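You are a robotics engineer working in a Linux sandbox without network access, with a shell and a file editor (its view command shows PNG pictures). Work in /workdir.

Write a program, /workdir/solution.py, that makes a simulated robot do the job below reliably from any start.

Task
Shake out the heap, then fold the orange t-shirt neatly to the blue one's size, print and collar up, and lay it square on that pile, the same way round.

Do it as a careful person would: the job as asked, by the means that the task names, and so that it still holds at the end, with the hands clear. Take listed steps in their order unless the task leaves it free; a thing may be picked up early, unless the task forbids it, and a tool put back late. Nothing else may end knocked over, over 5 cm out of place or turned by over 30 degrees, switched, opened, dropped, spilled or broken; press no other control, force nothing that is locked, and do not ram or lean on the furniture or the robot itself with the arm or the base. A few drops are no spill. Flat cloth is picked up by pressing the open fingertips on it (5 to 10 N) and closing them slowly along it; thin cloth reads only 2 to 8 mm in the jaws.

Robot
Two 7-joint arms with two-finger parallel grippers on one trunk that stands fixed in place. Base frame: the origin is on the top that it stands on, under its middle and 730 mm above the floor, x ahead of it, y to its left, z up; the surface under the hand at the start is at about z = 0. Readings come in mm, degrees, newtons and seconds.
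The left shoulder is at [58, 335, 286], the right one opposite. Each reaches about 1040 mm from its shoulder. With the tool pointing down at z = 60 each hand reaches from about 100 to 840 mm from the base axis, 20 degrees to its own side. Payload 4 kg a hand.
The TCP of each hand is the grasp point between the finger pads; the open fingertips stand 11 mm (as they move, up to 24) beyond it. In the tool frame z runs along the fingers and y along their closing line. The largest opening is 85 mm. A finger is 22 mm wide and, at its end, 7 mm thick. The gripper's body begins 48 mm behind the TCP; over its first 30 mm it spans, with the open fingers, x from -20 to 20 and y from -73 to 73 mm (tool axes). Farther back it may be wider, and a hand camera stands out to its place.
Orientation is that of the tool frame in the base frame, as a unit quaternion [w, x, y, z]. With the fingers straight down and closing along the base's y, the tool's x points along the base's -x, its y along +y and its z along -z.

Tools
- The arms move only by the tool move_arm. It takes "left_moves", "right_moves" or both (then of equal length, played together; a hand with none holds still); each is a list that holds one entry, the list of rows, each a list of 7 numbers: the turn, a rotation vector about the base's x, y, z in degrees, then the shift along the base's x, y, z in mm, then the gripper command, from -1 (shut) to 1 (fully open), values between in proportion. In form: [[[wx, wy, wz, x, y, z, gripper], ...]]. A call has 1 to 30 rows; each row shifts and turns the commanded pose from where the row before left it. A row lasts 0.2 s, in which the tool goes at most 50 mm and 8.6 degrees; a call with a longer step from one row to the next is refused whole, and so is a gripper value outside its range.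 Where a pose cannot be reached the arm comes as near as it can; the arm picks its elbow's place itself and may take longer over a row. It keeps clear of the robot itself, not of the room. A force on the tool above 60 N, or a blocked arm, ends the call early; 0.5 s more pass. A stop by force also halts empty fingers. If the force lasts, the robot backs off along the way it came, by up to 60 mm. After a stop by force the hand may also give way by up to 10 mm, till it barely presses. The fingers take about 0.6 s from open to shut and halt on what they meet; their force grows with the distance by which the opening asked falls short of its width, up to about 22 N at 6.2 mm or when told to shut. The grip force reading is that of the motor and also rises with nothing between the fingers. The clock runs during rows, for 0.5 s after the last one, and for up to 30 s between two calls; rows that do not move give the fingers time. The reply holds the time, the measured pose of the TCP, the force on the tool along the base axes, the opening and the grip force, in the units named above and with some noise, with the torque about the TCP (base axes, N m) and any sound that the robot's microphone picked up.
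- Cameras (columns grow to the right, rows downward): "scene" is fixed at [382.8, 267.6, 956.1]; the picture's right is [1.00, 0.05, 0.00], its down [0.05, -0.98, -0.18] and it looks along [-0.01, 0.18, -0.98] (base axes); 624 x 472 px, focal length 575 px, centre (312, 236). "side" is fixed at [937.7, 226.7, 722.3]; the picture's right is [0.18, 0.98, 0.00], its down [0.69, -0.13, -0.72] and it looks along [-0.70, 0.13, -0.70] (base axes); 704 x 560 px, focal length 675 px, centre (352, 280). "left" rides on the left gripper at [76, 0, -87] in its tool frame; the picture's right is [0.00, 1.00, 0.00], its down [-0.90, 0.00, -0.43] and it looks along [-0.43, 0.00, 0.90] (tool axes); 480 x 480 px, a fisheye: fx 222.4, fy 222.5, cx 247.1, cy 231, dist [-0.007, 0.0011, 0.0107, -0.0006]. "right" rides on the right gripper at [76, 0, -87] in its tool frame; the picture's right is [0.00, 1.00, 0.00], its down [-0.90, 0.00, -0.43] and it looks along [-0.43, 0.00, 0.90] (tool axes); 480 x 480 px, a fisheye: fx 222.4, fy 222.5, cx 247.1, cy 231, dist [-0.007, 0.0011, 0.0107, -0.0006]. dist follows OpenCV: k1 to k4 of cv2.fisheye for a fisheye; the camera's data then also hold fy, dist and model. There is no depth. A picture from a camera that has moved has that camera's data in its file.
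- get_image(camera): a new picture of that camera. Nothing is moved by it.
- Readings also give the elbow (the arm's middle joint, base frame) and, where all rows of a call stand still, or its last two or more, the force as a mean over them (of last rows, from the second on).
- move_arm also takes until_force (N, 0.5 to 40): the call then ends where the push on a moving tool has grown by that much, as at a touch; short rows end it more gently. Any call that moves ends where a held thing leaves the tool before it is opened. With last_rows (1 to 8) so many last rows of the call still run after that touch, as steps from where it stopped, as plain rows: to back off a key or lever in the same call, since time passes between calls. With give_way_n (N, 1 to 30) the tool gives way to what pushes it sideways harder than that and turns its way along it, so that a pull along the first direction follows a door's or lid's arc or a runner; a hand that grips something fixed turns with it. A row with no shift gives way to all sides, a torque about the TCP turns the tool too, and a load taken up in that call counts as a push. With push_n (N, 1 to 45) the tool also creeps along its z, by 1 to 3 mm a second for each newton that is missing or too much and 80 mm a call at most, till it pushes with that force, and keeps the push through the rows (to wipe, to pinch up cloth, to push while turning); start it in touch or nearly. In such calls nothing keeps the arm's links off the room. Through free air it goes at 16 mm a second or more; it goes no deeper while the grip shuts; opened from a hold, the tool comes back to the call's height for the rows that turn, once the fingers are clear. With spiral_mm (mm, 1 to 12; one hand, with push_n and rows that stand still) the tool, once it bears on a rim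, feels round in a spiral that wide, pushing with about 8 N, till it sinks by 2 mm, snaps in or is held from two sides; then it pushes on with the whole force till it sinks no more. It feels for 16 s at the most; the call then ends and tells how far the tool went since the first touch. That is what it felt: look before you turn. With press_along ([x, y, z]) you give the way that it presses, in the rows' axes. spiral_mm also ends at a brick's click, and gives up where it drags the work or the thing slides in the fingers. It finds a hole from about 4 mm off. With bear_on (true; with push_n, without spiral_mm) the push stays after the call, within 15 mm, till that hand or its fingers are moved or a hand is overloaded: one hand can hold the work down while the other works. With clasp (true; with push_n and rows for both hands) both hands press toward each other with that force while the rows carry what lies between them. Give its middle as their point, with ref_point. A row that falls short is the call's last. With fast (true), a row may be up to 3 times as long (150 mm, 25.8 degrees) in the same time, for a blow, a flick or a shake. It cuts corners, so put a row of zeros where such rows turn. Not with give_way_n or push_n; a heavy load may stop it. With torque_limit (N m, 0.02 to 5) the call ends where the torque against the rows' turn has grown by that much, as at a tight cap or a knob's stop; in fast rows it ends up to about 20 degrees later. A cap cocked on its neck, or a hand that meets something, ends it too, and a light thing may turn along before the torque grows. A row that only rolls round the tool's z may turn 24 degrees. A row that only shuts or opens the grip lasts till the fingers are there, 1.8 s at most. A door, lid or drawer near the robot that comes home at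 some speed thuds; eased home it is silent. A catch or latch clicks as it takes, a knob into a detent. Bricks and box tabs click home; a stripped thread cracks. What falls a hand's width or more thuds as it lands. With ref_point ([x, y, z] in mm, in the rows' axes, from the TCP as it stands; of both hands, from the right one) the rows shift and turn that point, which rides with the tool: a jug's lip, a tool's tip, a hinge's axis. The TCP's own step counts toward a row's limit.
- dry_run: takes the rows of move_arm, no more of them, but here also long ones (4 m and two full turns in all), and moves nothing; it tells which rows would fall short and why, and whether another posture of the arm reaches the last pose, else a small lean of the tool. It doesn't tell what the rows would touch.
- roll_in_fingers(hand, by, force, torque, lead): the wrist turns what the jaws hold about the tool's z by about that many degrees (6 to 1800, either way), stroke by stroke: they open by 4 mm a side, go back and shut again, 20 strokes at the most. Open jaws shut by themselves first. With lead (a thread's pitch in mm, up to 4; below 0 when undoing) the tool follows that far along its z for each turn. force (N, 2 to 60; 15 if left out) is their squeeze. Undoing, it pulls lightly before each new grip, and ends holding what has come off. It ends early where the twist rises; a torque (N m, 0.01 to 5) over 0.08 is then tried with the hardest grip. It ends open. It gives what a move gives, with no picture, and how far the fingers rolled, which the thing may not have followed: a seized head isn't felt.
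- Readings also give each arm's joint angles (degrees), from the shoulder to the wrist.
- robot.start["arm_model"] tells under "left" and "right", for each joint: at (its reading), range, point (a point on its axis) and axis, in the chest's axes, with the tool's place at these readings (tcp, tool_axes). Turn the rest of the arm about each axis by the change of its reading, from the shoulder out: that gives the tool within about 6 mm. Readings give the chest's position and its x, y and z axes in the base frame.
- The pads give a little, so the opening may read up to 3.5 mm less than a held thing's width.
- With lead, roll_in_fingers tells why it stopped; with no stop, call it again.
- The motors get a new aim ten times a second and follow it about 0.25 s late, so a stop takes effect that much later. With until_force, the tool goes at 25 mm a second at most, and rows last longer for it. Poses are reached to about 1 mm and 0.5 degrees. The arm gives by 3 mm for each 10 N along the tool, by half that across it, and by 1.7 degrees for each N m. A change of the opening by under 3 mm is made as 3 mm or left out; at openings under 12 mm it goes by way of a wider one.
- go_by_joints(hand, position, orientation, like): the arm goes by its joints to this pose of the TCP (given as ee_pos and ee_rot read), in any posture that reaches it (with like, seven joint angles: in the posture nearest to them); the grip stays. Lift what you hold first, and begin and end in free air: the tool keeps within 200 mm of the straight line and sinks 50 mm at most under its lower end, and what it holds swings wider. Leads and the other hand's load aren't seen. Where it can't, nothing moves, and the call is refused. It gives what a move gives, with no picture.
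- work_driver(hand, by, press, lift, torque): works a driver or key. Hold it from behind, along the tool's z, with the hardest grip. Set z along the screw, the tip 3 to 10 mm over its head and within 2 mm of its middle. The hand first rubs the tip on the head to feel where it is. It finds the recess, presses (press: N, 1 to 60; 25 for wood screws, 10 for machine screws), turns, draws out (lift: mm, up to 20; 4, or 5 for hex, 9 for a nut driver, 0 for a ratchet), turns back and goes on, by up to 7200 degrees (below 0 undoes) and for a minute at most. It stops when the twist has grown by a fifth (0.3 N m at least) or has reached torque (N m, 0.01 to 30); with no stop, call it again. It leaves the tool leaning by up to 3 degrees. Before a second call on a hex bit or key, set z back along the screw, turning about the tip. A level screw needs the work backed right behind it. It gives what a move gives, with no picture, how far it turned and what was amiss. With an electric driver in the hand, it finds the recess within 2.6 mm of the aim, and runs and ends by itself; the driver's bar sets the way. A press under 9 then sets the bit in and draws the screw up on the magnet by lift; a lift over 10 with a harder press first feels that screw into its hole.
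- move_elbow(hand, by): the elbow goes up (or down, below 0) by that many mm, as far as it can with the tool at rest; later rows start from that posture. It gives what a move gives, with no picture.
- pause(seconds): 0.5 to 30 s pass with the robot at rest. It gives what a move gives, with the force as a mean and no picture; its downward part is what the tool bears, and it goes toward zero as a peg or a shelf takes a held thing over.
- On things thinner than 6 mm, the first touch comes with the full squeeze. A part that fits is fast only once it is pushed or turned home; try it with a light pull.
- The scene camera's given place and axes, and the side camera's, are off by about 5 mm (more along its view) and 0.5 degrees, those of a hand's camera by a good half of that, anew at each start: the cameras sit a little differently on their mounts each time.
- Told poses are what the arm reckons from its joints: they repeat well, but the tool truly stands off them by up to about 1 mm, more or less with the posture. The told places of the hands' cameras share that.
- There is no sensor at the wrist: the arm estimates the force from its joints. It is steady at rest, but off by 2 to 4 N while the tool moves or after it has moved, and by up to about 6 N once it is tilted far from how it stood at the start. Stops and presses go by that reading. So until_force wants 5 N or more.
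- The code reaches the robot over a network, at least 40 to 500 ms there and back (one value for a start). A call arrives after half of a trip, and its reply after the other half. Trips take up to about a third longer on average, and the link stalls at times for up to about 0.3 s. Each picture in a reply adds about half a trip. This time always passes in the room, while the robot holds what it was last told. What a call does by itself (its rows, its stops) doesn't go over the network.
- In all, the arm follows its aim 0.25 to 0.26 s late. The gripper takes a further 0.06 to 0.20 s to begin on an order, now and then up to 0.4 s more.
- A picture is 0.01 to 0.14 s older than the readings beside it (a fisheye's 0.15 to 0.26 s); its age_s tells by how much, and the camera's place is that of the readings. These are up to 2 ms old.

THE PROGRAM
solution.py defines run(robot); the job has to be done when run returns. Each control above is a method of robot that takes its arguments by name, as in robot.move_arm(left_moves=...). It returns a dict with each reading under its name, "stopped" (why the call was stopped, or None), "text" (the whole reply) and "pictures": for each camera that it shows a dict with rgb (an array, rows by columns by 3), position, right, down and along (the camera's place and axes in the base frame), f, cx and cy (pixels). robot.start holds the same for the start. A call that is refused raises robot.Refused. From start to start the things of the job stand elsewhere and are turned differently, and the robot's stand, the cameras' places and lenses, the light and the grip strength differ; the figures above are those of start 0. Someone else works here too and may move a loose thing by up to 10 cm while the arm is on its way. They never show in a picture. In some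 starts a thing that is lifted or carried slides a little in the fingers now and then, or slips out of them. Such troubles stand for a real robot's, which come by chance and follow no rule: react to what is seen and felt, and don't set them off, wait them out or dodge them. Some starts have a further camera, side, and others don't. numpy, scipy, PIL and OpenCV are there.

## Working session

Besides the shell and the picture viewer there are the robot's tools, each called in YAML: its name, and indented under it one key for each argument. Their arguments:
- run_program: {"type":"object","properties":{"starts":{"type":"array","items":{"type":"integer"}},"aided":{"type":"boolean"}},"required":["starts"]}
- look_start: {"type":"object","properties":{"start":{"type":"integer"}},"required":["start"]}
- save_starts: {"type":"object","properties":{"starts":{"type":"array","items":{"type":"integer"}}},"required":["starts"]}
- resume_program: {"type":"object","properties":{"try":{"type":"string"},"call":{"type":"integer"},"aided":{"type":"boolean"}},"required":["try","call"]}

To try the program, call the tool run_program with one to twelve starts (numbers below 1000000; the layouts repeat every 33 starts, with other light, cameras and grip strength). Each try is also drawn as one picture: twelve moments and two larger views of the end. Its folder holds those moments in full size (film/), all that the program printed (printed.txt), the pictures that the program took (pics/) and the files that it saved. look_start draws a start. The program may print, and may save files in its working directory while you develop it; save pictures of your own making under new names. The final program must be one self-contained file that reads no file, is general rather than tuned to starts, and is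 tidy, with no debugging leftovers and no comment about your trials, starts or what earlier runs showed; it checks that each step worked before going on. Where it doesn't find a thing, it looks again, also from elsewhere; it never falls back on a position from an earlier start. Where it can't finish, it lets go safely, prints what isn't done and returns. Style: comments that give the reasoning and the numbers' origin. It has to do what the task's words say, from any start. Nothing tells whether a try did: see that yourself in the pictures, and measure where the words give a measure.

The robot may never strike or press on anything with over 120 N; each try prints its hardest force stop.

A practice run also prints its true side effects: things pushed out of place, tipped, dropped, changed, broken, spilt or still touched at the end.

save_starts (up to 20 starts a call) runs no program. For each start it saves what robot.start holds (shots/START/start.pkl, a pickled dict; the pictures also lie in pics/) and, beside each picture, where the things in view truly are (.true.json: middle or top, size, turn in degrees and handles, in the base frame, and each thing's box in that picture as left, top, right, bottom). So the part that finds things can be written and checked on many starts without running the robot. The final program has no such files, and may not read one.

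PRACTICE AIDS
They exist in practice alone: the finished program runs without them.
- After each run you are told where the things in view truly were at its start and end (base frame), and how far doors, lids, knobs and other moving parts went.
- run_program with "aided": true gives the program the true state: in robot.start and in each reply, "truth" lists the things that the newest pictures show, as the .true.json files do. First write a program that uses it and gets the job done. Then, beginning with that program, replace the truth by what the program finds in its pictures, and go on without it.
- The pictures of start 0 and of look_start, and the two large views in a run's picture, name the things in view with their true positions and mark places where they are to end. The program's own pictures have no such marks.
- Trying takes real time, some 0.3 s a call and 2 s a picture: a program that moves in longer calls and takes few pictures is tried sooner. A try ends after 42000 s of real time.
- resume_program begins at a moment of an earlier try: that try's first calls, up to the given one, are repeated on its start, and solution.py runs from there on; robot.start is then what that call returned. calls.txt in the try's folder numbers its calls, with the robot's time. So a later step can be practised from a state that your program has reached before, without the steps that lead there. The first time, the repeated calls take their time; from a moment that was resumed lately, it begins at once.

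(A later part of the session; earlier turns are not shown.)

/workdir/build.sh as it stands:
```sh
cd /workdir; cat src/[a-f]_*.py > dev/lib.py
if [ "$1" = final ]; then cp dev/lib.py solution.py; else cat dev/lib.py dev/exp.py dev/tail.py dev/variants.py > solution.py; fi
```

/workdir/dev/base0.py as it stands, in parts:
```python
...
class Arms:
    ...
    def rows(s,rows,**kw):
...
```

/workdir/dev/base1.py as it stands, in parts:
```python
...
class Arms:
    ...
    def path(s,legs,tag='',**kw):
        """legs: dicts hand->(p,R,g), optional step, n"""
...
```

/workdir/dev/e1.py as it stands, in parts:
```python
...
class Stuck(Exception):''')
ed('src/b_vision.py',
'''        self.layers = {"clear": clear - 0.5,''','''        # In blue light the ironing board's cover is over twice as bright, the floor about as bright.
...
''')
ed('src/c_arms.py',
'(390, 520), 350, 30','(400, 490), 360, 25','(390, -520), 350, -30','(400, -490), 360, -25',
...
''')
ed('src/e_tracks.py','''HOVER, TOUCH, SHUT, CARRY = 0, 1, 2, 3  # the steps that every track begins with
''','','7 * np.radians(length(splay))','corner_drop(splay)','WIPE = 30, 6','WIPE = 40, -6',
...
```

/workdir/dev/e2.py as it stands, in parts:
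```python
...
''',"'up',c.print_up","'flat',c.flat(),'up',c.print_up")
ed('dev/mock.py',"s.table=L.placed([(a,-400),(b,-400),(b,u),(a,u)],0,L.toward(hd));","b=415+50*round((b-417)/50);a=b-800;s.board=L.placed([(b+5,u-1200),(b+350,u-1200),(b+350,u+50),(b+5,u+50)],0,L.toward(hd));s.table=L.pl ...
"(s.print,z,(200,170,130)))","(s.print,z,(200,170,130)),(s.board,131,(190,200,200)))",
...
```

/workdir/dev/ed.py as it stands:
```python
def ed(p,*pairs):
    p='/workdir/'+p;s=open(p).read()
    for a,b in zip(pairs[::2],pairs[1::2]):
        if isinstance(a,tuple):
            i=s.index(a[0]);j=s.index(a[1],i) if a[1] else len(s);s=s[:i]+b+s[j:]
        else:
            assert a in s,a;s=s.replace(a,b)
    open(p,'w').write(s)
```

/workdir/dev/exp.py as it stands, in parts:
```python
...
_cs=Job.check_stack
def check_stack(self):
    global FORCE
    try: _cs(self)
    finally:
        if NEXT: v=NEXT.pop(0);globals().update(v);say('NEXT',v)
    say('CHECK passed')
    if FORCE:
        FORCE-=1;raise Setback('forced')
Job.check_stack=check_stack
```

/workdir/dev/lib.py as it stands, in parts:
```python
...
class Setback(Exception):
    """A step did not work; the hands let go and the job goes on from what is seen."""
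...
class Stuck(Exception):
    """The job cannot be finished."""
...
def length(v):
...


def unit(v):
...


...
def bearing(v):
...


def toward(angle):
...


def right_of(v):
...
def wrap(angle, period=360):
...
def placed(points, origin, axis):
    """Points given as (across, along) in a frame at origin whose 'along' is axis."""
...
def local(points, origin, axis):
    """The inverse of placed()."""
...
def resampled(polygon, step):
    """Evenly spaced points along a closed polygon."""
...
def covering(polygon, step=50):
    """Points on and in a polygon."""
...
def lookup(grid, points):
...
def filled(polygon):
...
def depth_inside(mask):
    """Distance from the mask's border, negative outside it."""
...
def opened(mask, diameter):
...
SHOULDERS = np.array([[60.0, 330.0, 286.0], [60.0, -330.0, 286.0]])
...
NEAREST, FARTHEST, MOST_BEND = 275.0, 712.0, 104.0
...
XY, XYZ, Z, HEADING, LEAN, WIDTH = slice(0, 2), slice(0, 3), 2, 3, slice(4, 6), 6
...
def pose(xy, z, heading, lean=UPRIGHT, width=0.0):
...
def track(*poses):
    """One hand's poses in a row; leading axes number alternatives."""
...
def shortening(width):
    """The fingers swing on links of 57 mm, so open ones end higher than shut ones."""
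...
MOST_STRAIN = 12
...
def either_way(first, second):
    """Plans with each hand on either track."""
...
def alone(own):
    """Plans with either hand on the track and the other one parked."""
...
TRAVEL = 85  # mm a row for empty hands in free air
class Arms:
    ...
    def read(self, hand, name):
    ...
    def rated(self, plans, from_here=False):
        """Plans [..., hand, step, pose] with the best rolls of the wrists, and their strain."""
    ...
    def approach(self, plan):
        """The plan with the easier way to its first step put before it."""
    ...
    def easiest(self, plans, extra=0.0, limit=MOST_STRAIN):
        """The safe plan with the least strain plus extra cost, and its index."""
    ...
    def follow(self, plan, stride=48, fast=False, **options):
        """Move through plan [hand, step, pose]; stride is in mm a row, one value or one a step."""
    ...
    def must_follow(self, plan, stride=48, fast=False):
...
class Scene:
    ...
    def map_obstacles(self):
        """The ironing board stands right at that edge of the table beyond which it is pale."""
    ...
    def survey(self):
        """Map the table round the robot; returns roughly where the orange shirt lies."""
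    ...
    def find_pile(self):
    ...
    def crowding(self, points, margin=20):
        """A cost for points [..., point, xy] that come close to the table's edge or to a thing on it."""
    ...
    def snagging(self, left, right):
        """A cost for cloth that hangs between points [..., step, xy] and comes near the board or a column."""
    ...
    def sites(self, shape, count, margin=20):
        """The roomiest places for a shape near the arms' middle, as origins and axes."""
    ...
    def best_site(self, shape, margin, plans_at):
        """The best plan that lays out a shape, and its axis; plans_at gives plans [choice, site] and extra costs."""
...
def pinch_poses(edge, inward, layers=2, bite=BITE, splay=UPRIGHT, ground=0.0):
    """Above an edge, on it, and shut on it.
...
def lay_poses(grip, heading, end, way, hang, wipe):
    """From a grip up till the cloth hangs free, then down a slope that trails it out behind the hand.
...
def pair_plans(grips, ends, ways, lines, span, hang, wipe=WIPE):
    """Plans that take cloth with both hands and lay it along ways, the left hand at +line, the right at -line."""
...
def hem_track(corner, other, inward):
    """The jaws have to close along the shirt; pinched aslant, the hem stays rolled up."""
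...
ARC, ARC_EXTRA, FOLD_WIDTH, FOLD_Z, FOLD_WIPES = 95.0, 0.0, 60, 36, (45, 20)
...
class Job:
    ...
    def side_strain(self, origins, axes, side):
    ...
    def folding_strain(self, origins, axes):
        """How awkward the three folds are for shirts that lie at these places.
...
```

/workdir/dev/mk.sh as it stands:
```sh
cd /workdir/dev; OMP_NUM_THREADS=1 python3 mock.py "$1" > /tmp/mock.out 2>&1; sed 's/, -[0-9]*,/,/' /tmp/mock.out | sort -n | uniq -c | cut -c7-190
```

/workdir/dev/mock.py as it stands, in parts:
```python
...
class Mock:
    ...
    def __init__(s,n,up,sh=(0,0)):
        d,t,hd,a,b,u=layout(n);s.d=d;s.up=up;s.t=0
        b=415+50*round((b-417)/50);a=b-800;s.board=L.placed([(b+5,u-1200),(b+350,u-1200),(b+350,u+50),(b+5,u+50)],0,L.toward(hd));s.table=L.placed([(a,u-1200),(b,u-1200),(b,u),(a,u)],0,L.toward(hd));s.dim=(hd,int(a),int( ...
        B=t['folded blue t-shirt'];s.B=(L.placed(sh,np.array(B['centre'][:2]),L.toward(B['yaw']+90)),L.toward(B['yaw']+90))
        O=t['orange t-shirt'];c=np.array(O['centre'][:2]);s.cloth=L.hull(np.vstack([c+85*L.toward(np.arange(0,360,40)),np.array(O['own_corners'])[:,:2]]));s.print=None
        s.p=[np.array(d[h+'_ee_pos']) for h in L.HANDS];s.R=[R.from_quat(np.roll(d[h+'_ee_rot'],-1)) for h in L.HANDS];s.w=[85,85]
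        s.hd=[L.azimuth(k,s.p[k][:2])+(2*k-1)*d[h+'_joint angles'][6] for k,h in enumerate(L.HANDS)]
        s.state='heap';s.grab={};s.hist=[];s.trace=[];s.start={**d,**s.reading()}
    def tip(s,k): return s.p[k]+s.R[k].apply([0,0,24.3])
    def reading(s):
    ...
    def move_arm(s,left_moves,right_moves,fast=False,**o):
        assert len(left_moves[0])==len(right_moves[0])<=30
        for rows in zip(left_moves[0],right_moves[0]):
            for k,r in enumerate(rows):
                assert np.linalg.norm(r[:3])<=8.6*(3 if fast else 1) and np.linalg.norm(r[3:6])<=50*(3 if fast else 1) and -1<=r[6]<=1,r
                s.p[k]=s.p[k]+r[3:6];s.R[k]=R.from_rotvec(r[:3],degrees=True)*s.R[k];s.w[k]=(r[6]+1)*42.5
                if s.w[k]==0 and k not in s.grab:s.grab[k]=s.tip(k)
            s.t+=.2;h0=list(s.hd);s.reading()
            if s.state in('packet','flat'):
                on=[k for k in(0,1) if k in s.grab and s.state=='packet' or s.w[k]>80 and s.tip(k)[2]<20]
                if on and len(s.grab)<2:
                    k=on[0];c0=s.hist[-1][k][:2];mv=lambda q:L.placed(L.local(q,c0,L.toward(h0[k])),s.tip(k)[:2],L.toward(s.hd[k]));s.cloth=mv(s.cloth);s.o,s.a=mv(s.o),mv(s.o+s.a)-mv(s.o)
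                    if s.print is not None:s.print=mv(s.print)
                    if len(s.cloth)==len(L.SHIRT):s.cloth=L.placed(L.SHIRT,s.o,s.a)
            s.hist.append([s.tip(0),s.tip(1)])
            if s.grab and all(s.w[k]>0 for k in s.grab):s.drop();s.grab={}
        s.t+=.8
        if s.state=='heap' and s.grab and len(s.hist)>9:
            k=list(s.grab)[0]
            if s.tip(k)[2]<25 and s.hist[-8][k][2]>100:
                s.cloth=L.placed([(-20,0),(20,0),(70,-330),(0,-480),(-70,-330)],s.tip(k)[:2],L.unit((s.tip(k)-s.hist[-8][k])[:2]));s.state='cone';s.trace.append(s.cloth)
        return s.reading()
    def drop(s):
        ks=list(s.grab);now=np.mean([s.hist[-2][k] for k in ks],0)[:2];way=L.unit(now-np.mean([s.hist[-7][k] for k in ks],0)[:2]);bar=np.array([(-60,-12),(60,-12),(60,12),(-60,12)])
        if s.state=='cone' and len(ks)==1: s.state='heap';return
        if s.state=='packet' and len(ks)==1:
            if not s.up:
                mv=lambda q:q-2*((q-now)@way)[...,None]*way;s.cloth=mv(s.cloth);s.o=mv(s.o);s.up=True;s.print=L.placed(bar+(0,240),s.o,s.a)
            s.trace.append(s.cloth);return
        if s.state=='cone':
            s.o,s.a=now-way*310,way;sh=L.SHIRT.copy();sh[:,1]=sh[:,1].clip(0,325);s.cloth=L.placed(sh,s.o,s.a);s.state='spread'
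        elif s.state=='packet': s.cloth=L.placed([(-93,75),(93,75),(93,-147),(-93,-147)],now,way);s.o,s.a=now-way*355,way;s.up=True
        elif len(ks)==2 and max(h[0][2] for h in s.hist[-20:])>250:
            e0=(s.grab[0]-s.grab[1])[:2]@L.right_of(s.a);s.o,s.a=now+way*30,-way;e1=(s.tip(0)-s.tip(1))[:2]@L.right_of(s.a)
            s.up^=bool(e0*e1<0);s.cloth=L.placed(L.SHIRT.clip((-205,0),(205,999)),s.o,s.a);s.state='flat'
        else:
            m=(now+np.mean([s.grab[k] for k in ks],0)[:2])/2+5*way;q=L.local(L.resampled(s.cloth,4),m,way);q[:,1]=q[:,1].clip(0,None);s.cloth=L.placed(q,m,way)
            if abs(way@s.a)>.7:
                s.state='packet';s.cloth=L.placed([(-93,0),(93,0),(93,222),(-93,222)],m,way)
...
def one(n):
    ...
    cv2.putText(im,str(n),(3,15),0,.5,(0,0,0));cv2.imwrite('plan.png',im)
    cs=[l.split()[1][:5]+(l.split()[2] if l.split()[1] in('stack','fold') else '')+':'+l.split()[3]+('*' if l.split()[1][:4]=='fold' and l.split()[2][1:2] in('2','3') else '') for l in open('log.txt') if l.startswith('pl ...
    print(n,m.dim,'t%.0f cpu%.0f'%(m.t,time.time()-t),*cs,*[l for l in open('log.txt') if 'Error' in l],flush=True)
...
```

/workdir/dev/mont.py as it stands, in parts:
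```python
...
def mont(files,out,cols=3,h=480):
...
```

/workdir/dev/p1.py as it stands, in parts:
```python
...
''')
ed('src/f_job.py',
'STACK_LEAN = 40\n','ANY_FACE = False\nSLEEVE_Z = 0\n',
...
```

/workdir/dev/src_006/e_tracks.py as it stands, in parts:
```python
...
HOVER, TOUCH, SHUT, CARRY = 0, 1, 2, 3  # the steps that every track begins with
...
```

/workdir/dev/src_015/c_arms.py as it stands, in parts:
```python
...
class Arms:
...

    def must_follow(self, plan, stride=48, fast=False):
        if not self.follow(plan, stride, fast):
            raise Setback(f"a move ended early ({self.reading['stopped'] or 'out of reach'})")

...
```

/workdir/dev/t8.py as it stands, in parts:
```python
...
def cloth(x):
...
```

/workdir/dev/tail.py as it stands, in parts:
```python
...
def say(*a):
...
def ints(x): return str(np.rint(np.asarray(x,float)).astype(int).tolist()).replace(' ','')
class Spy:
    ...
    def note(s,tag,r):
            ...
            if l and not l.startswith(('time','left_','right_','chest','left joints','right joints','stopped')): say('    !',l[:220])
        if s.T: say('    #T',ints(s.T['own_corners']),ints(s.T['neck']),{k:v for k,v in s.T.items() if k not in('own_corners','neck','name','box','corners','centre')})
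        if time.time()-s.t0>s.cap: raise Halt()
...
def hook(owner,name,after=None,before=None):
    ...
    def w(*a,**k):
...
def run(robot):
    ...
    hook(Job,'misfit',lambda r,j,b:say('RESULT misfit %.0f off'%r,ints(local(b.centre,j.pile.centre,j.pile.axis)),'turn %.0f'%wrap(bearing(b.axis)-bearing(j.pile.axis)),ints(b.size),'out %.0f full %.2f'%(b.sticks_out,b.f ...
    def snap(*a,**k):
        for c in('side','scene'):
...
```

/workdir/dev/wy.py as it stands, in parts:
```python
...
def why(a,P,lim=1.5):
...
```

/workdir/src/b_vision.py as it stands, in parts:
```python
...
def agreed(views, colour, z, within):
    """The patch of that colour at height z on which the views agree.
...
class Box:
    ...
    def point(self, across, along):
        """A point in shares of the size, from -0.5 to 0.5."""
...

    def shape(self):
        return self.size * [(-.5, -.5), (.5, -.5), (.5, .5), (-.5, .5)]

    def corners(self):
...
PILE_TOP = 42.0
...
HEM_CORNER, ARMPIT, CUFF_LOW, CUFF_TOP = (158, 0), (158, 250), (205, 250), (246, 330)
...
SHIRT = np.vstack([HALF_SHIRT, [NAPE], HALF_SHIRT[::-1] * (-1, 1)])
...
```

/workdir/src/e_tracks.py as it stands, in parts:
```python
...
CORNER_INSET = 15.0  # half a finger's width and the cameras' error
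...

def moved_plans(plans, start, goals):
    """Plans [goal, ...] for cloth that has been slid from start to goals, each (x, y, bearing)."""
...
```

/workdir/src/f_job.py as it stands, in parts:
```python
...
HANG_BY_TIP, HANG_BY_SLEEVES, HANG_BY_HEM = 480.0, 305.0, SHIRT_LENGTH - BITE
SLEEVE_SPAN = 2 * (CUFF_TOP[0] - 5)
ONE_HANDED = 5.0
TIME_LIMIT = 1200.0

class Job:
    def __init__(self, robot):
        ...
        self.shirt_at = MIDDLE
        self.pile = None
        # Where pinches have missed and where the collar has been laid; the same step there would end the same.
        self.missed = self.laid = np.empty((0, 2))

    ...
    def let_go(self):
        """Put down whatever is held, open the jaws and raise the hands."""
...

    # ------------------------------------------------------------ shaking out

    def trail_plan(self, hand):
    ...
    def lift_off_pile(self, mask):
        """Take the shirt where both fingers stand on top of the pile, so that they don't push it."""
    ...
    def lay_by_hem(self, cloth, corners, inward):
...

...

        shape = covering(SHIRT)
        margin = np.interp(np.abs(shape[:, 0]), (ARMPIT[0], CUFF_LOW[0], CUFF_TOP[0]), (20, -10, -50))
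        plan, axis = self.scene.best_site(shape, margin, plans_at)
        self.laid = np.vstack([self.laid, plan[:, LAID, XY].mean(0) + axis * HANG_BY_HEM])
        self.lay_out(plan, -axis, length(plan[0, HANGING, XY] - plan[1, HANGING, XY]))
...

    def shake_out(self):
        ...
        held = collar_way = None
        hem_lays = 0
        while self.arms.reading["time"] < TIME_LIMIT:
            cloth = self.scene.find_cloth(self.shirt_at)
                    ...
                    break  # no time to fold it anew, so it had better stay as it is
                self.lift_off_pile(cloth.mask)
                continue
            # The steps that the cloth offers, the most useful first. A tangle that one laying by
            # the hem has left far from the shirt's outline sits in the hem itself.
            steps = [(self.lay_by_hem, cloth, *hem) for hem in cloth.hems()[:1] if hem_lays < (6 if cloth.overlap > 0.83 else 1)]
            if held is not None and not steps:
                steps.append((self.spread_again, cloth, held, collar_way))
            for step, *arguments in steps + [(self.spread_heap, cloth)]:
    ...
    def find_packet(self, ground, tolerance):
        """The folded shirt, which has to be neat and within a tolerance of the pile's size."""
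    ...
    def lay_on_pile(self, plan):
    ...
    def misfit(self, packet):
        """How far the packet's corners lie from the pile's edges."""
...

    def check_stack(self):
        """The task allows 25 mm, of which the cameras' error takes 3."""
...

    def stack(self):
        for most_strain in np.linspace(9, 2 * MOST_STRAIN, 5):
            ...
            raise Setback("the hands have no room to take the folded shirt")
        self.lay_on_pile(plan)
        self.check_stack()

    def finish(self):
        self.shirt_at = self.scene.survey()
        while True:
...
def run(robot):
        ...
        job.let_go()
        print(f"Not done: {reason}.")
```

View /workdir/dev/m.png

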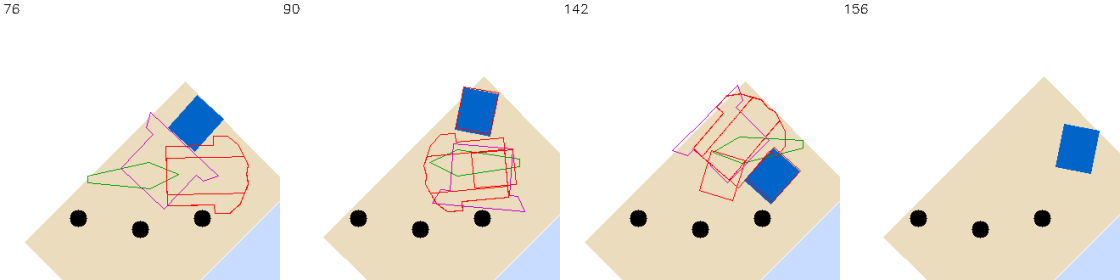

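```bash
cd /workdir/dev; grep -h "^plan\|why\|SETB\|room" /tmp/mock/000_start76/log.txt | grep -v "plan look" | head -30; echo;  grep -h "^plan\|why\|SETB\|room" /tmp/mock/000_start90/log.txt | grep -v "plan look" | head -30; time sh mk.sh "[109,208,123,222]"
```

```text
plan trail_out [0,2,4] 0/-28
plan trail_plan [0,11] 0/1
plan spread [0] 1/1
plan spread [0,59] 5/8
   why Rfixed 4@5.7
plan lay_by_hem [0,5] 7/45
   why Lfar 2@5.0 Llean 5@5.0 Rfixed 5@5.7 arms 8@6.0
plan fold_side [3,0] 0/0
plan fold_side [1,0] 3/8
room: strain 385 cramped 0 key 389
   why Llean 19@1.0 Luneven 394@1.0 arms 37@2.0
SETBACK the table has no place for the next step

plan trail_out [1,0,4] 0/-31
plan trail_plan [0,45] 0/0
plan spread [0] 0/0
plan spread [0,4] 0/0
plan lay_by_hem [1,33] 2/21
plan fold_side [2,0] 0/0
plan fold_side [1,1] 0/9
plan fold [11] 3/3
SETBACK the arms have no room for the next step
plan stack - NO392
   why Llean 36@1.0 Luneven 324@1.0 Lfixed 73@2.0 Rlean 3@1.0 arms 106@2.7
plan slide_packet [0,1] 0/8
plan stack [0,4] 3/-1
1 Starting over: the table has no place for the next step.
1 109 (-45, 415, 719) t198 cpu52 sprea:5/8 lay_b:7/45 lay_b:6/31 fold_:0/10 stack-:NO332 slide:0/11 stack[0,4]:4/-0 OK
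1 123 (-45, 465, 810) t228 cpu79 lay_b:2/21 make_:1/29 lay_b:7/27 make_:1/14 stack-:NO13 slide:0/9 stack[0,4]:3/-1 OK
1 208 (-45, 415, 719) t110 cpu38 sprea:6/13 lay_b:9/91 fold_:8/12* FAIL
1 222 (-45, 465, 810) t199 cpu67 sprea:0/7 lay_b:10/111 make_:6/13 make_:6/11 stack-:NO206 slide:0/15 stack[0,4]:3/-1 OK
real	2m0.446s
user	3m51.792s
sys	0m3.059s
```

View /workdir/dev/m.png

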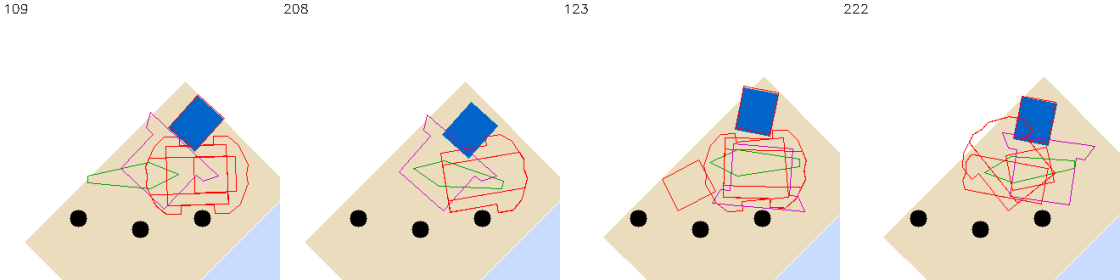

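```bash
cd /workdir/dev; cat > fit.py <<'EOF'
import sys,os,numpy as np,time
from mock import Mock,L
def one(n):
    m=Mock(n,False);j=L.Job(m);j.scene.survey();j.pile=p=j.scene.pile or j.scene.find_pile();sc=j.scene
    shape=L.covering(L.SHIRT);margin=np.interp(np.abs(shape[:,0]),(L.ARMPIT[0],L.CUFF_LOW[0],L.CUFF_TOP[0]),(20,-10,-50))
    def best():
        o,a=sc.sites(shape,3,margin);c=sc.crowding(L.placed(shape,o[:,None],a[:,None]),margin)
        mid=L.placed(shape.mean(0),o,a);c1=c+(L.length(mid-L.MIDDLE)/200)**2
        return '%.0f/%.0f'%(c1.min(),(c+j.folding_strain(o,a)).min())
    out=[best()]
    ways=L.toward(L.bearing(p.axis)+np.arange(0,360,90));way=ways[(ways@p.centre).argmax()]
    for d in (100,150,180):
        sc.blue=L.filled(p.corners()+d*way);sc.map_obstacles();out.append(best()+'(%.0f)'%L.lookup(sc.edge,p.corners()+d*way).min())
    print(n,np.rint(p.centre),np.rint(L.bearing(way)),*out,flush=True)
from multiprocessing import Pool
Pool(2).map(one,eval(sys.argv[1]),1)
EOF
time OMP_NUM_THREADS=1 python3 fit.py "range(33)" | sort -n
```

```text
0 [276. 468.] 43.0 0/17 0/14(13) 0/14(-34) 0/14(-63)
1 [283. 641.] 45.0 0/18 0/18(-13) 0/18(-62) 0/18(-91)
2 [297. 524.] 64.0 0/14 0/14(13) 0/14(-3) 0/14(-30)
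3 [355. 478.] 18.0 0/9 0/9(35) 0/9(-7) 0/9(-33)
4 [257. 571.] 52.0 0/18 0/18(-7) 0/18(-58) 0/18(-88)
5 [507. 177.] -14.0 0/7 0/6(73) 0/5(25) 0/3(-5)
6 [ 628. -257.] -52.0 0/7 0/7(9) 0/7(-29) 0/7(-58)
7 [325. 197.] 76.0 0/10 0/7(-31) 0/8(-79) 0/8(-107)
8 [ 637. -265.] -48.0 0/2 0/2(-3) 0/2(-50) 0/2(-79)
9 [624. 192.] 5.0 0/5 0/2(-41) 0/2(-91) 0/2(-121)
10 [ 451. -195.] -42.0 9/32 0/17(43) 0/14(-6) 0/14(-35)
11 [407. 550.] 54.0 0/9 0/9(2) 0/9(-48) 0/9(-77)
12 [215. 560.] 41.0 0/18 0/18(-9) 0/18(-57) 0/18(-87)
13 [229. 604.] 58.0 0/18 0/18(-61) 0/18(-110) 0/18(-139)
14 [497. 232.] -9.0 0/7 0/6(-13) 0/2(-63) 0/2(-91)
15 [ 579. -203.] -40.0 0/12 0/7(-20) 0/7(-69) 0/7(-100)
16 [581. 212.] -14.0 0/6 0/2(-59) 0/2(-109) 0/2(-137)
17 [316. 461.] 52.0 0/11 0/9(-68) 0/9(-118) 0/9(-147)
18 [434. 218.] 4.0 0/6 0/6(53) 0/6(3) 0/3(-27)
19 [ 673. -215.] -48.0 0/2 0/2(-28) 0/2(-69) 0/2(-93)
20 [379. 193.] -7.0 0/12 0/11(7) 0/11(-43) 0/11(-73)
21 [568. 222.] 4.0 0/4 0/2(-142) 0/2(-186) 0/2(-213)
22 [285. 554.] 38.0 0/14 0/14(-6) 0/14(-55) 0/14(-86)
23 [325. 498.] 60.0 0/9 0/9(-48) 0/9(-96) 0/9(-125)
24 [ 475. -270.] -11.0 1/22 1/17(-13) 0/11(-40) 0/13(-57)
25 [287. 497.] 45.0 0/14 0/14(-62) 0/14(-113) 0/14(-141)
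26 [278. 525.] 28.0 0/14 0/14(15) 0/14(-33) 0/14(-61)
27 [377. 584.] 62.0 0/14 0/14(-61) 0/14(-108) 0/14(-136)
28 [164. 519.] 106.0 0/18 0/18(-44) 0/18(-87) 0/18(-113)
29 [290. 406.] 63.0 0/15 0/9(-15) 0/9(-62) 0/9(-90)
30 [207. 465.] 50.0 0/14 0/14(10) 0/14(-40) 0/14(-69)
31 [270. 473.] 50.0 0/9 0/9(27) 0/9(15) 0/9(-16)
32 [429. 191.] 26.0 0/15 0/7(13) 0/4(-9) 0/3(-31)
real	2m25.545s
user	4m36.541s
sys	0m5.456s
```

```bash
cd /workdir/dev; python3 - <<'EOF'
import sys;sys.path.insert(0,'.')
from ed import ed
ed('dev/fit.py',"return '%.0f/%.0f'%(c1.min(),(c+j.folding_strain(o,a)).min())",
"""ends=[L.placed((s*163,-15),o,a) for s in(1,-1)];h=j.arms.rated(L.either_way(L.hem_track(*ends,a),L.hem_track(*ends[::-1],a)))[1].min(0);f=j.folding_strain(o,a)
        return '%.0f/%.0f'%((c+f).min(),(c+f+h).min())""","sc.sites(shape,3,margin)","sc.sites(shape,8,margin)","(100,150,180)","(150,180)")
EOF
time OMP_NUM_THREADS=1 python3 fit.py "[10,24,15,32,29,13,28,20,7,6,30,17]" | sort -n
```

```text
6 [ 628. -257.] -52.0 7/7 4/4(-29) 4/4(-58)
7 [325. 197.] 76.0 10/19 7/9(-79) 7/9(-107)
10 [ 451. -195.] -42.0 32/32 14/18(-6) 14/16(-35)
13 [229. 604.] 58.0 17/23 12/15(-110) 12/15(-139)
15 [ 579. -203.] -40.0 12/17 4/4(-69) 4/4(-100)
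17 [316. 461.] 52.0 9/13 8/13(-118) 8/13(-147)
20 [379. 193.] -7.0 12/15 11/11(-43) 11/11(-73)
24 [ 475. -270.] -11.0 22/23 11/18(-40) 11/17(-57)
28 [164. 519.] 106.0 18/23 12/13(-87) 12/13(-113)
29 [290. 406.] 63.0 12/16 8/13(-62) 8/13(-90)
30 [207. 465.] 50.0 10/18 11/17(-40) 11/17(-69)
32 [429. 191.] 26.0 15/15 2/4(-9) 3/4(-31)
real	1m29.297s
user	2m51.987s
sys	0m2.360s
```

```bash
cd /workdir/dev; cat > fit2.py <<'EOF'
import sys,os,numpy as np,time,cv2
from mock import Mock,L
from mont import mont
os.chdir('/tmp');L.say=print
ims=[]
for n in eval(sys.argv[1]):
    m=Mock(n,False);j=L.Job(m);j.scene.survey();j.pile=p=j.scene.pile or j.scene.find_pile();sc=j.scene
    shape=L.covering(L.SHIRT);margin=np.interp(np.abs(shape[:,0]),(L.ARMPIT[0],L.CUFF_LOW[0],L.CUFF_TOP[0]),(20,-10,-50))
    o,a=sc.sites(shape,8,margin);c=sc.crowding(L.placed(shape,o[:,None],a[:,None]),margin)
    ends=[L.placed((s*163,-15),o,a) for s in(1,-1)];hp=L.either_way(L.hem_track(*ends,a),L.hem_track(*ends[::-1],a));h=j.arms.rated(hp)[1];f=j.folding_strain(o,a)
    for k in (c+f+h.min(0)).argsort()[:4]:
        g=hp[h[:,k].argmin(),k];side=np.sign((g[0,2,:2]-g[1,2,:2])@L.right_of(a[k]))
        P=L.pair_plans(g,o[k]+a[k]*34,-a[k],side*L.right_of(a[k]),286,399,15)[None]
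        hang=[L.placed([(s*205,433+60)],o[k],a[k]) for s in(1,-1)]
        print(n,np.rint(o[k]),np.rint(L.bearing(a[k])),'crowd %.0f fold %.0f hem %.0f lay %.0f snag %.0f'%(c[k],f[k],h[:,k].min(),j.arms.rated(P)[1][0],sc.snagging(*hang)),'sides',[round(float(j.side_strain(o[k],a[k],s))) for s in(1,-1)]);L.why(j.arms,P,0)
        im=np.full((330,330,3),255,np.uint8);px=lambda q:np.rint(np.c_[165-q[:,1]/4.5,270-q[:,0]/4.5]).astype(np.int32)
        cv2.fillPoly(im,[px(m.table)],(190,220,235));cv2.fillPoly(im,[px(p.corners())],(200,100,0))
        for b in((60,330),(60,-330),(0,0)):cv2.circle(im,tuple(map(int,px(np.array([b]))[0])),10,(0,0,0),-1)
        cv2.polylines(im,[px(L.placed(L.SHIRT,o[k],a[k]))],True,(0,0,255));ims.append(im)
mont(ims,'/workdir/dev/m.png',4,280)
EOF
time OMP_NUM_THREADS=1 python3 fit2.py "[10,24]"
```

```text
10 [ 113. -227.] 60.0 crowd 9 fold 23 hem 0 lay 70 snag 0 sides [2, 74]
   why Rfixed 48@3.3 arms 77@5.0
10 [ 153. -251.] 75.0 crowd 14 fold 18 hem 5 lay 57 snag 0 sides [0, 73]
   why Rlean 6@1.0 Rfixed 43@7.0 arms 33@5.0
10 [ 143. -197.] 60.0 crowd 16 fold 19 hem 19 lay 82 snag 0 sides [0, 61]
   why Rroll 14@1.0 Rfixed 62@6.0 arms 87@5.3
10 [317.  77.] -120.0 crowd 36 fold 21 hem 0 lay 208 snag 7 sides [62, 0]
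   why Lfixed 117@4.7 arms 98@5.0
24 [ 113. -272.] 60.0 crowd 0 fold 22 hem 1 lay 56 snag 0 sides [3, 52]
   why Rfixed 38@3.3 arms 62@5.0
24 [ 143. -302.] 60.0 crowd 9 fold 17 hem 5 lay 64 snag 0 sides [1, 19]
   why Rlean 5@1.0 Rfixed 49@7.0 arms 53@5.3
24 [ 113. -227.] 60.0 crowd 17 fold 21 hem 0 lay 70 snag 0 sides [1, 74]
   why Rfixed 48@3.3 arms 77@5.0
24 [394.  10.] -135.0 crowd 28 fold 22 hem 0 lay 238 snag 10 sides [109, 1]
   why Lfixed 101@5.0 Rbend 2@4.0 arms 129@5.0
real	0m6.721s
user	0m6.495s
sys	0m0.417s
```

View /workdir/dev/m.png

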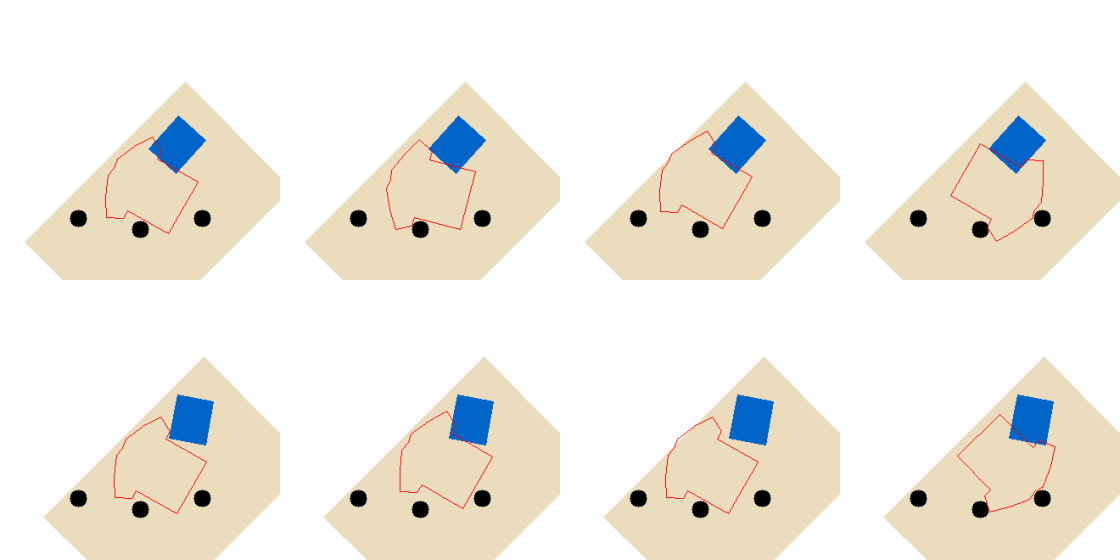

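```bash
cd /workdir/dev; python3 - <<'EOF'
import sys;sys.path.insert(0,'.')
from ed import ed
ed('dev/fit.py',("ends=[L.placed((s*163","f=j.folding"),
"""gs=[L.pinch_poses(L.placed((s*143,0),o,a),a) for s in(1,-1)];tr=[L.track(*g,*L.lay_poses(g[2],g[2][...,3],g[2][...,:2],-a,399,15)) for g in gs];h=j.arms.rated(L.either_way(*tr))[1].min(0);""","(150,180)","(150,)")
EOF
time OMP_NUM_THREADS=1 python3 fit.py "[10,24,15,32,29,13,28,20,7,6,30,17,4,12,1,27,22,25,18,5]" | sort -n
```

```text
1 [283. 641.] 45.0 13/24 11/22(-62)
4 [257. 571.] 52.0 18/48 12/23(-58)
5 [507. 177.] -14.0 7/11 5/9(25)
6 [ 628. -257.] -52.0 7/22 4/11(-29)
7 [325. 197.] 76.0 10/26 7/10(-79)
10 [ 451. -195.] -42.0 32/89 14/48(-6)
12 [215. 560.] 41.0 17/38 12/23(-57)
13 [229. 604.] 58.0 17/38 12/21(-110)
15 [ 579. -203.] -40.0 12/36 4/14(-69)
17 [316. 461.] 52.0 9/14 8/14(-118)
18 [434. 218.] 4.0 6/7 6/6(3)
20 [379. 193.] -7.0 12/14 11/18(-43)
22 [285. 554.] 38.0 10/14 10/14(-55)
24 [ 475. -270.] -11.0 22/77 11/25(-40)
25 [287. 497.] 45.0 11/19 10/13(-113)
27 [377. 584.] 62.0 11/14 11/14(-108)
28 [164. 519.] 106.0 18/34 12/23(-87)
29 [290. 406.] 63.0 12/17 8/14(-62)
30 [207. 465.] 50.0 10/17 11/14(-40)
32 [429. 191.] 26.0 15/16 2/4(-9)
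real	1m44.060s
user	3m21.329s
sys	0m2.298s
```

```bash
cd /workdir/dev; cat > /tmp/e.py <<'EOF'
import sys;sys.path.insert(0,'.')
from ed import ed
ed('src/e_tracks.py','''def moved_plans(''','''PUSH_LEAD = 30.0  # the fingers come down this far behind the pile; its lower shirt may stick out by 10 mm


def push_track(pile, way, distance):
    """Push the pile along one of its axes. Wide open fingers, 6 mm above the table, keep both shirts straight."""
    touching = pile.centre - way * (np.abs(local(way, 0, pile.axis)) @ pile.size / 2 + 11)  # a finger is 22 mm wide
    low = 6 - shortening(85)
    steps = (-PUSH_LEAD, 120), (-PUSH_LEAD, low), (distance, low), (distance - PUSH_LEAD, low), (distance - PUSH_LEAD, 120)
    return track(*(pose(touching + way * along, z, bearing(way), width=85) for along, z in steps))


def moved_plans(''')
ed('src/b_vision.py','''    def shape(self):''','''    def nearest_way(self, way):
        """Of the four directions along its sides, the one nearest to this."""
        return toward(bearing(way) + wrap(bearing(self.axis) - bearing(way), 90))

    def shape(self):''')
ed('src/f_job.py',
'''ONE_HANDED = 5.0
''','''# Points of the flat shirt and the room that each needs; a cuff may lap over what is beside it.
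SHIRT_POINTS = covering(SHIRT)
SHIRT_MARGINS = np.interp(np.abs(SHIRT_POINTS[:, 0]), (ARMPIT[0], CUFF_LOW[0], CUFF_TOP[0]), (20, -10, -50))
ONE_HANDED = 5.0
''',
'''        self.pile = None
''','''        self.pile = None
        self.pile_home = None  # where the pile belongs, once it has been pushed aside
''',
'''        shape = covering(SHIRT)
        margin = np.interp(np.abs(shape[:, 0]), (ARMPIT[0], CUFF_LOW[0], CUFF_TOP[0]), (20, -10, -50))
        plan, axis = self.scene.best_site(shape, margin, plans_at)
''','''        plan, axis = self.scene.best_site(SHIRT_POINTS, SHIRT_MARGINS, plans_at)
''',
'''    # ------------------------------------------------------------ shaking out
''','''    # ------------------------------------------------------------ making space

    def crowded(self):
        """Even at the best place, laying the shirt out and folding it would take several times the arms' limit."""
        origins, axes = self.scene.sites(SHIRT_POINTS, 8, SHIRT_MARGINS)
        grips = [pinch_poses(placed((side * (HEM_CORNER[0] - CORNER_INSET), 0), origins, axes), axes) for side in (1, -1)]
        lays = [track(*grip, *lay_poses(grip[SHUT], grip[SHUT][:, HEADING], grip[SHUT][:, XY], -axes, HANG_BY_HEM, 15))
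                for grip in grips]
        cost = (self.arms.rated(either_way(*lays))[1].min(0) + self.folding_strain(origins, axes)
                + self.scene.crowding(placed(SHIRT_POINTS, origins[:, None], axes[:, None]), SHIRT_MARGINS))
        return cost.min() > 5 * MOST_STRAIN

    def push_pile(self, way, distance):
        arms = self.arms
        arms.obstacles.pop()  # the last of them is the pile; the next picture brings it back
        plan, _ = arms.easiest(alone(push_track(self.pile, way, distance)))
        arms.must_follow(arms.approach(plan[:, [HOVER]]), TRAVEL, fast=True)
        # The pile slides under a few newtons, so far more means that something else is met.
        if arms.follow(plan[:, TOUCH:-2], 15, until_force=20):
            self.pile.centre = self.pile.centre + way * distance
            self.scene.blue = filled(self.pile.corners())
            arms.follow(plan[:, -2:], 40)
        else:
            self.let_go()

    def push_pile_aside(self, cloth):
        """Push the pile away from the robot, as far as it can be used and brought back; tells whether it went."""
        pile = self.pile = self.scene.find_pile()
        way = pile.nearest_way(pile.centre)
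        distances = np.arange(10, 181, 10)
        shifts = distances[:, None, None] * way
        rims = resampled(pile.corners(), 20) + shifts
        behind = pile.centre + way * (pile.size[1] / 2 + 11 + PUSH_LEAD) + shifts
        # It may stand out over the table's edge by a third of the way to its middle. To lay a shirt
        # on it both hands lean, which adds 190 mm to their reach; to push it back one stands upright.
        allowed = ((lookup(self.scene.edge, rims).min(1) > -40) & (lookup(cloth.depth, rims).max(1) < 10)
                   & (length(pile.centre + shifts - SHOULDERS[:, XY]).max(1) < FARTHEST + 190)
                   & (length(behind - SHOULDERS[:, XY]).min(1) < FARTHEST + 10))
        distance = (distances * allowed.cumprod()).max()
        if distance < 80:
            return False
        if self.pile_home is None:
            self.pile_home = pile.centre
        self.push_pile(way, distance)
        return True

    def put_pile_back(self, packet):
        """The packet rides on the pile and hides it, so it has to show where the pile is."""
        hidden = self.pile.centre - packet.centre
        for _ in range(4):
            off = self.pile_home - self.pile.centre
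            if length(off) < 30:
                self.pile_home = None
                return
            way = self.pile.nearest_way(off)
            self.push_pile(way, off @ way)
            self.shirt_at = self.pile.centre
            self.pile.centre = self.check_top().centre + hidden
        raise Stuck("the shirt lies folded on the pile, but that can't be pushed back")

    # ------------------------------------------------------------ shaking out
''',
'''        hem_lays = 0
        while''','''        hem_lays, crowded = 0, None
        while''',
'''                self.lift_off_pile(cloth.mask)
                continue
''','''                self.lift_off_pile(cloth.mask)
                continue
            crowded = self.crowded() if crowded is None else crowded
            if crowded and self.push_pile_aside(cloth):
                crowded = None
                continue
''',
('''    def check_stack(self):''','''    def stack(self):'''),
'''    def check_top(self):
        """The shirt on the pile, which has to be neat and to hide the blue one."""
        packet, views = self.find_packet(PILE_TOP, 22)
        # The pile may have been moved since it was last seen. The first 15 mm of it that stand out lie in shade.
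        bare = opened(agreed(views, "blue", PILE_TOP - 6, depth_inside(packet.mask) > -30), 12) & self.scene.table
        if (bare & (depth_inside(filled(packet.corners())) < -10)).any():
            raise Setback("the folded shirt does not cover the pile")
        # On a smooth top the print's middle is 150 to 160 mm from the collar's end.
        if (packet.point(0, 0.5) - packet.print_at) @ packet.axis < 143:
            raise Setback("the collar end is tucked under")
        return packet

    def check_stack(self):
        packet = self.check_top()
        if self.misfit(packet) > 22:
            raise Setback("the folded shirt does not lie square on the pile")
        return packet

''',
'''        self.lay_on_pile(plan)
        self.check_stack()
''','''        self.lay_on_pile(plan)
        packet = self.check_stack()
        if self.pile_home is not None:
            self.put_pile_back(packet)
''',
'''        print(f"Not done: {reason}.")''','''        print(f"Not done: {reason}.")
        if job.pile_home is not None:
            print("The pile was pushed aside to make space and is not back in its place.")''')
ed('dev/exp.py','try: _cs(self)','try: r=_cs(self)',"raise Setback('forced')\n","raise Setback('forced')\n    return r\n")
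ed('dev/mock.py',"            s.t+=.2;h0=list(s.hd);s.reading()\n","""            s.t+=.2;h0=list(s.hd);s.reading()
            for k in(0,1):
                pen=np.array([101,121])-np.abs(L.local(s.tip(k)[:2],*s.B))
                if s.w[k]>80 and s.tip(k)[2]<-4 and pen.min()>0:
                    d=L.unit(np.array(rows[k][3:5]))*pen.min()
                    if L.length(s.cloth.mean(0)-s.B[0])<60:s.cloth=s.cloth+d;s.print=s.print+d
                    s.B=(s.B[0]+d,s.B[1]);s.hist.append([s.tip(0),s.tip(1)]);break
""","s.w[k]>80 and s.tip(k)[2]<20]","s.w[k]>80 and s.tip(k)[2]<20 and L.length(s.cloth.mean(0)-s.B[0])>60]",
"if s.state=='packet' and len(ks)==1:","if s.state=='packet' and len(ks)==2:s.cloth=L.placed([(-93,75),(93,75),(93,-147),(-93,-147)],now,way);s.print=L.placed(bar-(0,82),now,way);s.trace.append(s.cloth);return\n        if s.state=='packet' and len(ks)==1:",
"['OK' if 'RESULT' in open('log.txt').read() else 'FAIL']","['OK' if 'RESULT' in open('log.txt').read() else 'FAIL']+[str(np.rint(m.B[0]-m.B0))]",
"s.state='heap';s.grab={}","s.B0=s.B[0];s.state='heap';s.grab={}","'make_' in l or","'make_' in l or 'push' in l or")
ed('dev/tail.py',"    def snap(*a,**k):","    hook(Job,'crowded',lambda r,j:say('crowded',r));hook(Job,'push_pile',before=lambda j,w,d:say('push',ints(bearing(w)),ints(d),ints(j.pile.centre)))\n    def snap(*a,**k):",
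"        if s.T: say(","        if s.B and 'push' in ''.join(st): say('    #B',ints(s.B['centre']),s.B['yaw'])\n        if s.T: say(")
EOF
python3 /tmp/e.py; cd ..; sh build.sh; time sh dev/mk.sh "[10,24,43,57]"; grep -h "^push\|^crowd\|SETB\|RESU" /tmp/mock/000_start{10,24,43,57}/log.txt
```

```text
1 10 (-45, 415, 719) t230 cpu103 push_:0/0 lay_b:7/39 fold_:3/8 make_:1/44 make_:0/6 stack-:NO13 slide:0/9 stack[0,4]:4/-0 push_:0/0 OK [ 6. -6.]
1 24 (-45, 465, 810) t202 cpu54 push_:1/1 lay_b:2/22 fold_:0/9 stack-:NO376 slide:0/8 stack[0,4]:3/-1 push_:0/0 OK [ 7. -3.]
1 43 (-45, 415, 719) t225 cpu74 push_:0/0 lay_b:7/39 lay_b:6/22 fold_:0/9 fold[5]:7/7 stack-:NO322 slide:0/10 stack[0,4]:4/-0 push_:0/0 OK [ 7. -6.]
1 57 (-45, 465, 810) t269 cpu96 push_:1/1 lay_b:2/22 make_:1/30 make_:1/4 lay_b:6/27 make_:1/13 stack-:NO12 slide:0/9 stack[0,4]:3/-1 push_:0/0 OK [ 8. -3.]
crowded True
push -42 180 [450,-195]
crowded False
SETBACK the arms have no room for the next step
RESULT misfit 16 off [0,-8] turn 0 [188,223] out 0 full 0.99 print 158
push 138 174 [579,-312]
crowded True
push -11 150 [476,-270]
crowded False
SETBACK the arms have no room for the next step
RESULT misfit 15 off [0,-8] turn -0 [187,223] out 1 full 0.99 print 157
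push 170 143 [616,-297]
crowded True
push -42 180 [450,-195]
crowded False
SETBACK the arms have no room for the next step
RESULT misfit 16 off [0,-8] turn 0 [188,222] out 0 full 0.99 print 157
push 138 174 [579,-312]
crowded True
push -11 150 [476,-270]
crowded False
SETBACK the arms have no room for the next step
RESULT misfit 15 off [0,-8] turn -0 [187,223] out 1 full 1.00 print 157
push 169 143 [616,-297]
real	3m20.034s
user	5m21.085s
sys	0m3.121s
```

View /workdir/dev/m.png

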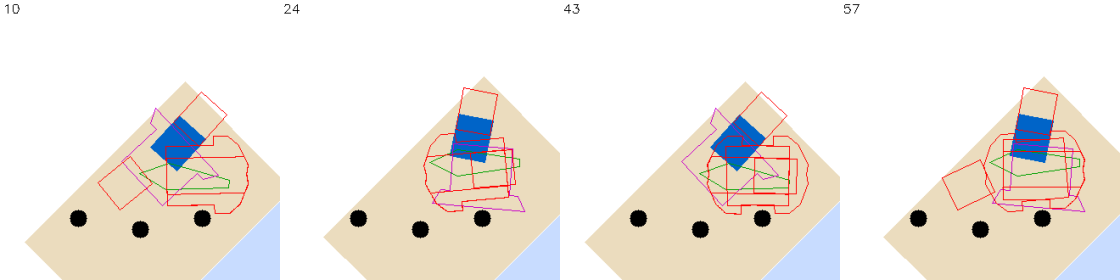

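```bash
cd /workdir/dev; cat > /tmp/e.py <<'EOF'
import sys;sys.path.insert(0,'.')
from ed import ed
ed('src/f_job.py',('    def push_pile(self','    def push_pile_aside'),
'''    def push_pile(self, way, distance):
        """Tells whether the push was made to its end."""
        arms = self.arms
        arms.obstacles.pop()  # the last of them is the pile
        try:
            plan, _ = arms.easiest(alone(push_track(self.pile, way, distance)))
            arms.must_follow(arms.approach(plan[:, [HOVER]]), TRAVEL, fast=True)
            # The pile slides under a few newtons, so far more means that something else is met.
            arms.must_follow(plan[:, TOUCH:-2], 15, until_force=20)
            self.pile.centre = self.pile.centre + way * distance
            self.scene.blue = filled(self.pile.corners())
            arms.must_follow(plan[:, -2:], 40)
            return True
        except Setback:
            self.let_go()
            return False
        finally:
            self.scene.map_obstacles()

''','''        self.push_pile(way, distance)
        return True
''','''        return self.push_pile(way, distance)
''')
ed('src/c_arms.py','''    def must_follow(self, plan, stride=48, fast=False):
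        if not self.follow(plan, stride, fast):''','''    def must_follow(self, plan, stride=48, fast=False, **options):
        if not self.follow(plan, stride, fast, **options):''')
EOF
python3 /tmp/e.py; cd ..; sh build.sh; time sh dev/mk.sh "[24,5]"
cat > dev/variants.py <<'EOF'
B=dict(FOLD_Z=60);C=dict(FOLD_Z=60,FOLD_WIPES=(20,10))
VARIANTS={340:B,343:B,331:B,344:B,354:C,334:C,353:C,357:C};CAP=9000;SNAP=True
EOF
sh build.sh; cp -r src dev/src_016
```

```text
1 5 (0, 415, 812) t184 cpu64 lay_b:1/12 make_:0/1 fold[11]:10/10 stack-:NO82 slide:0/13 stack[0,1]:2/2 OK [0. 0.]
1 24 (-45, 465, 810) t202 cpu51 push_:1/1 lay_b:2/22 fold_:0/9 stack-:NO376 slide:0/8 stack[0,4]:3/-1 push_:0/0 OK [ 7. -3.]
real	1m4.754s
user	1m53.432s
sys	0m1.560s
```

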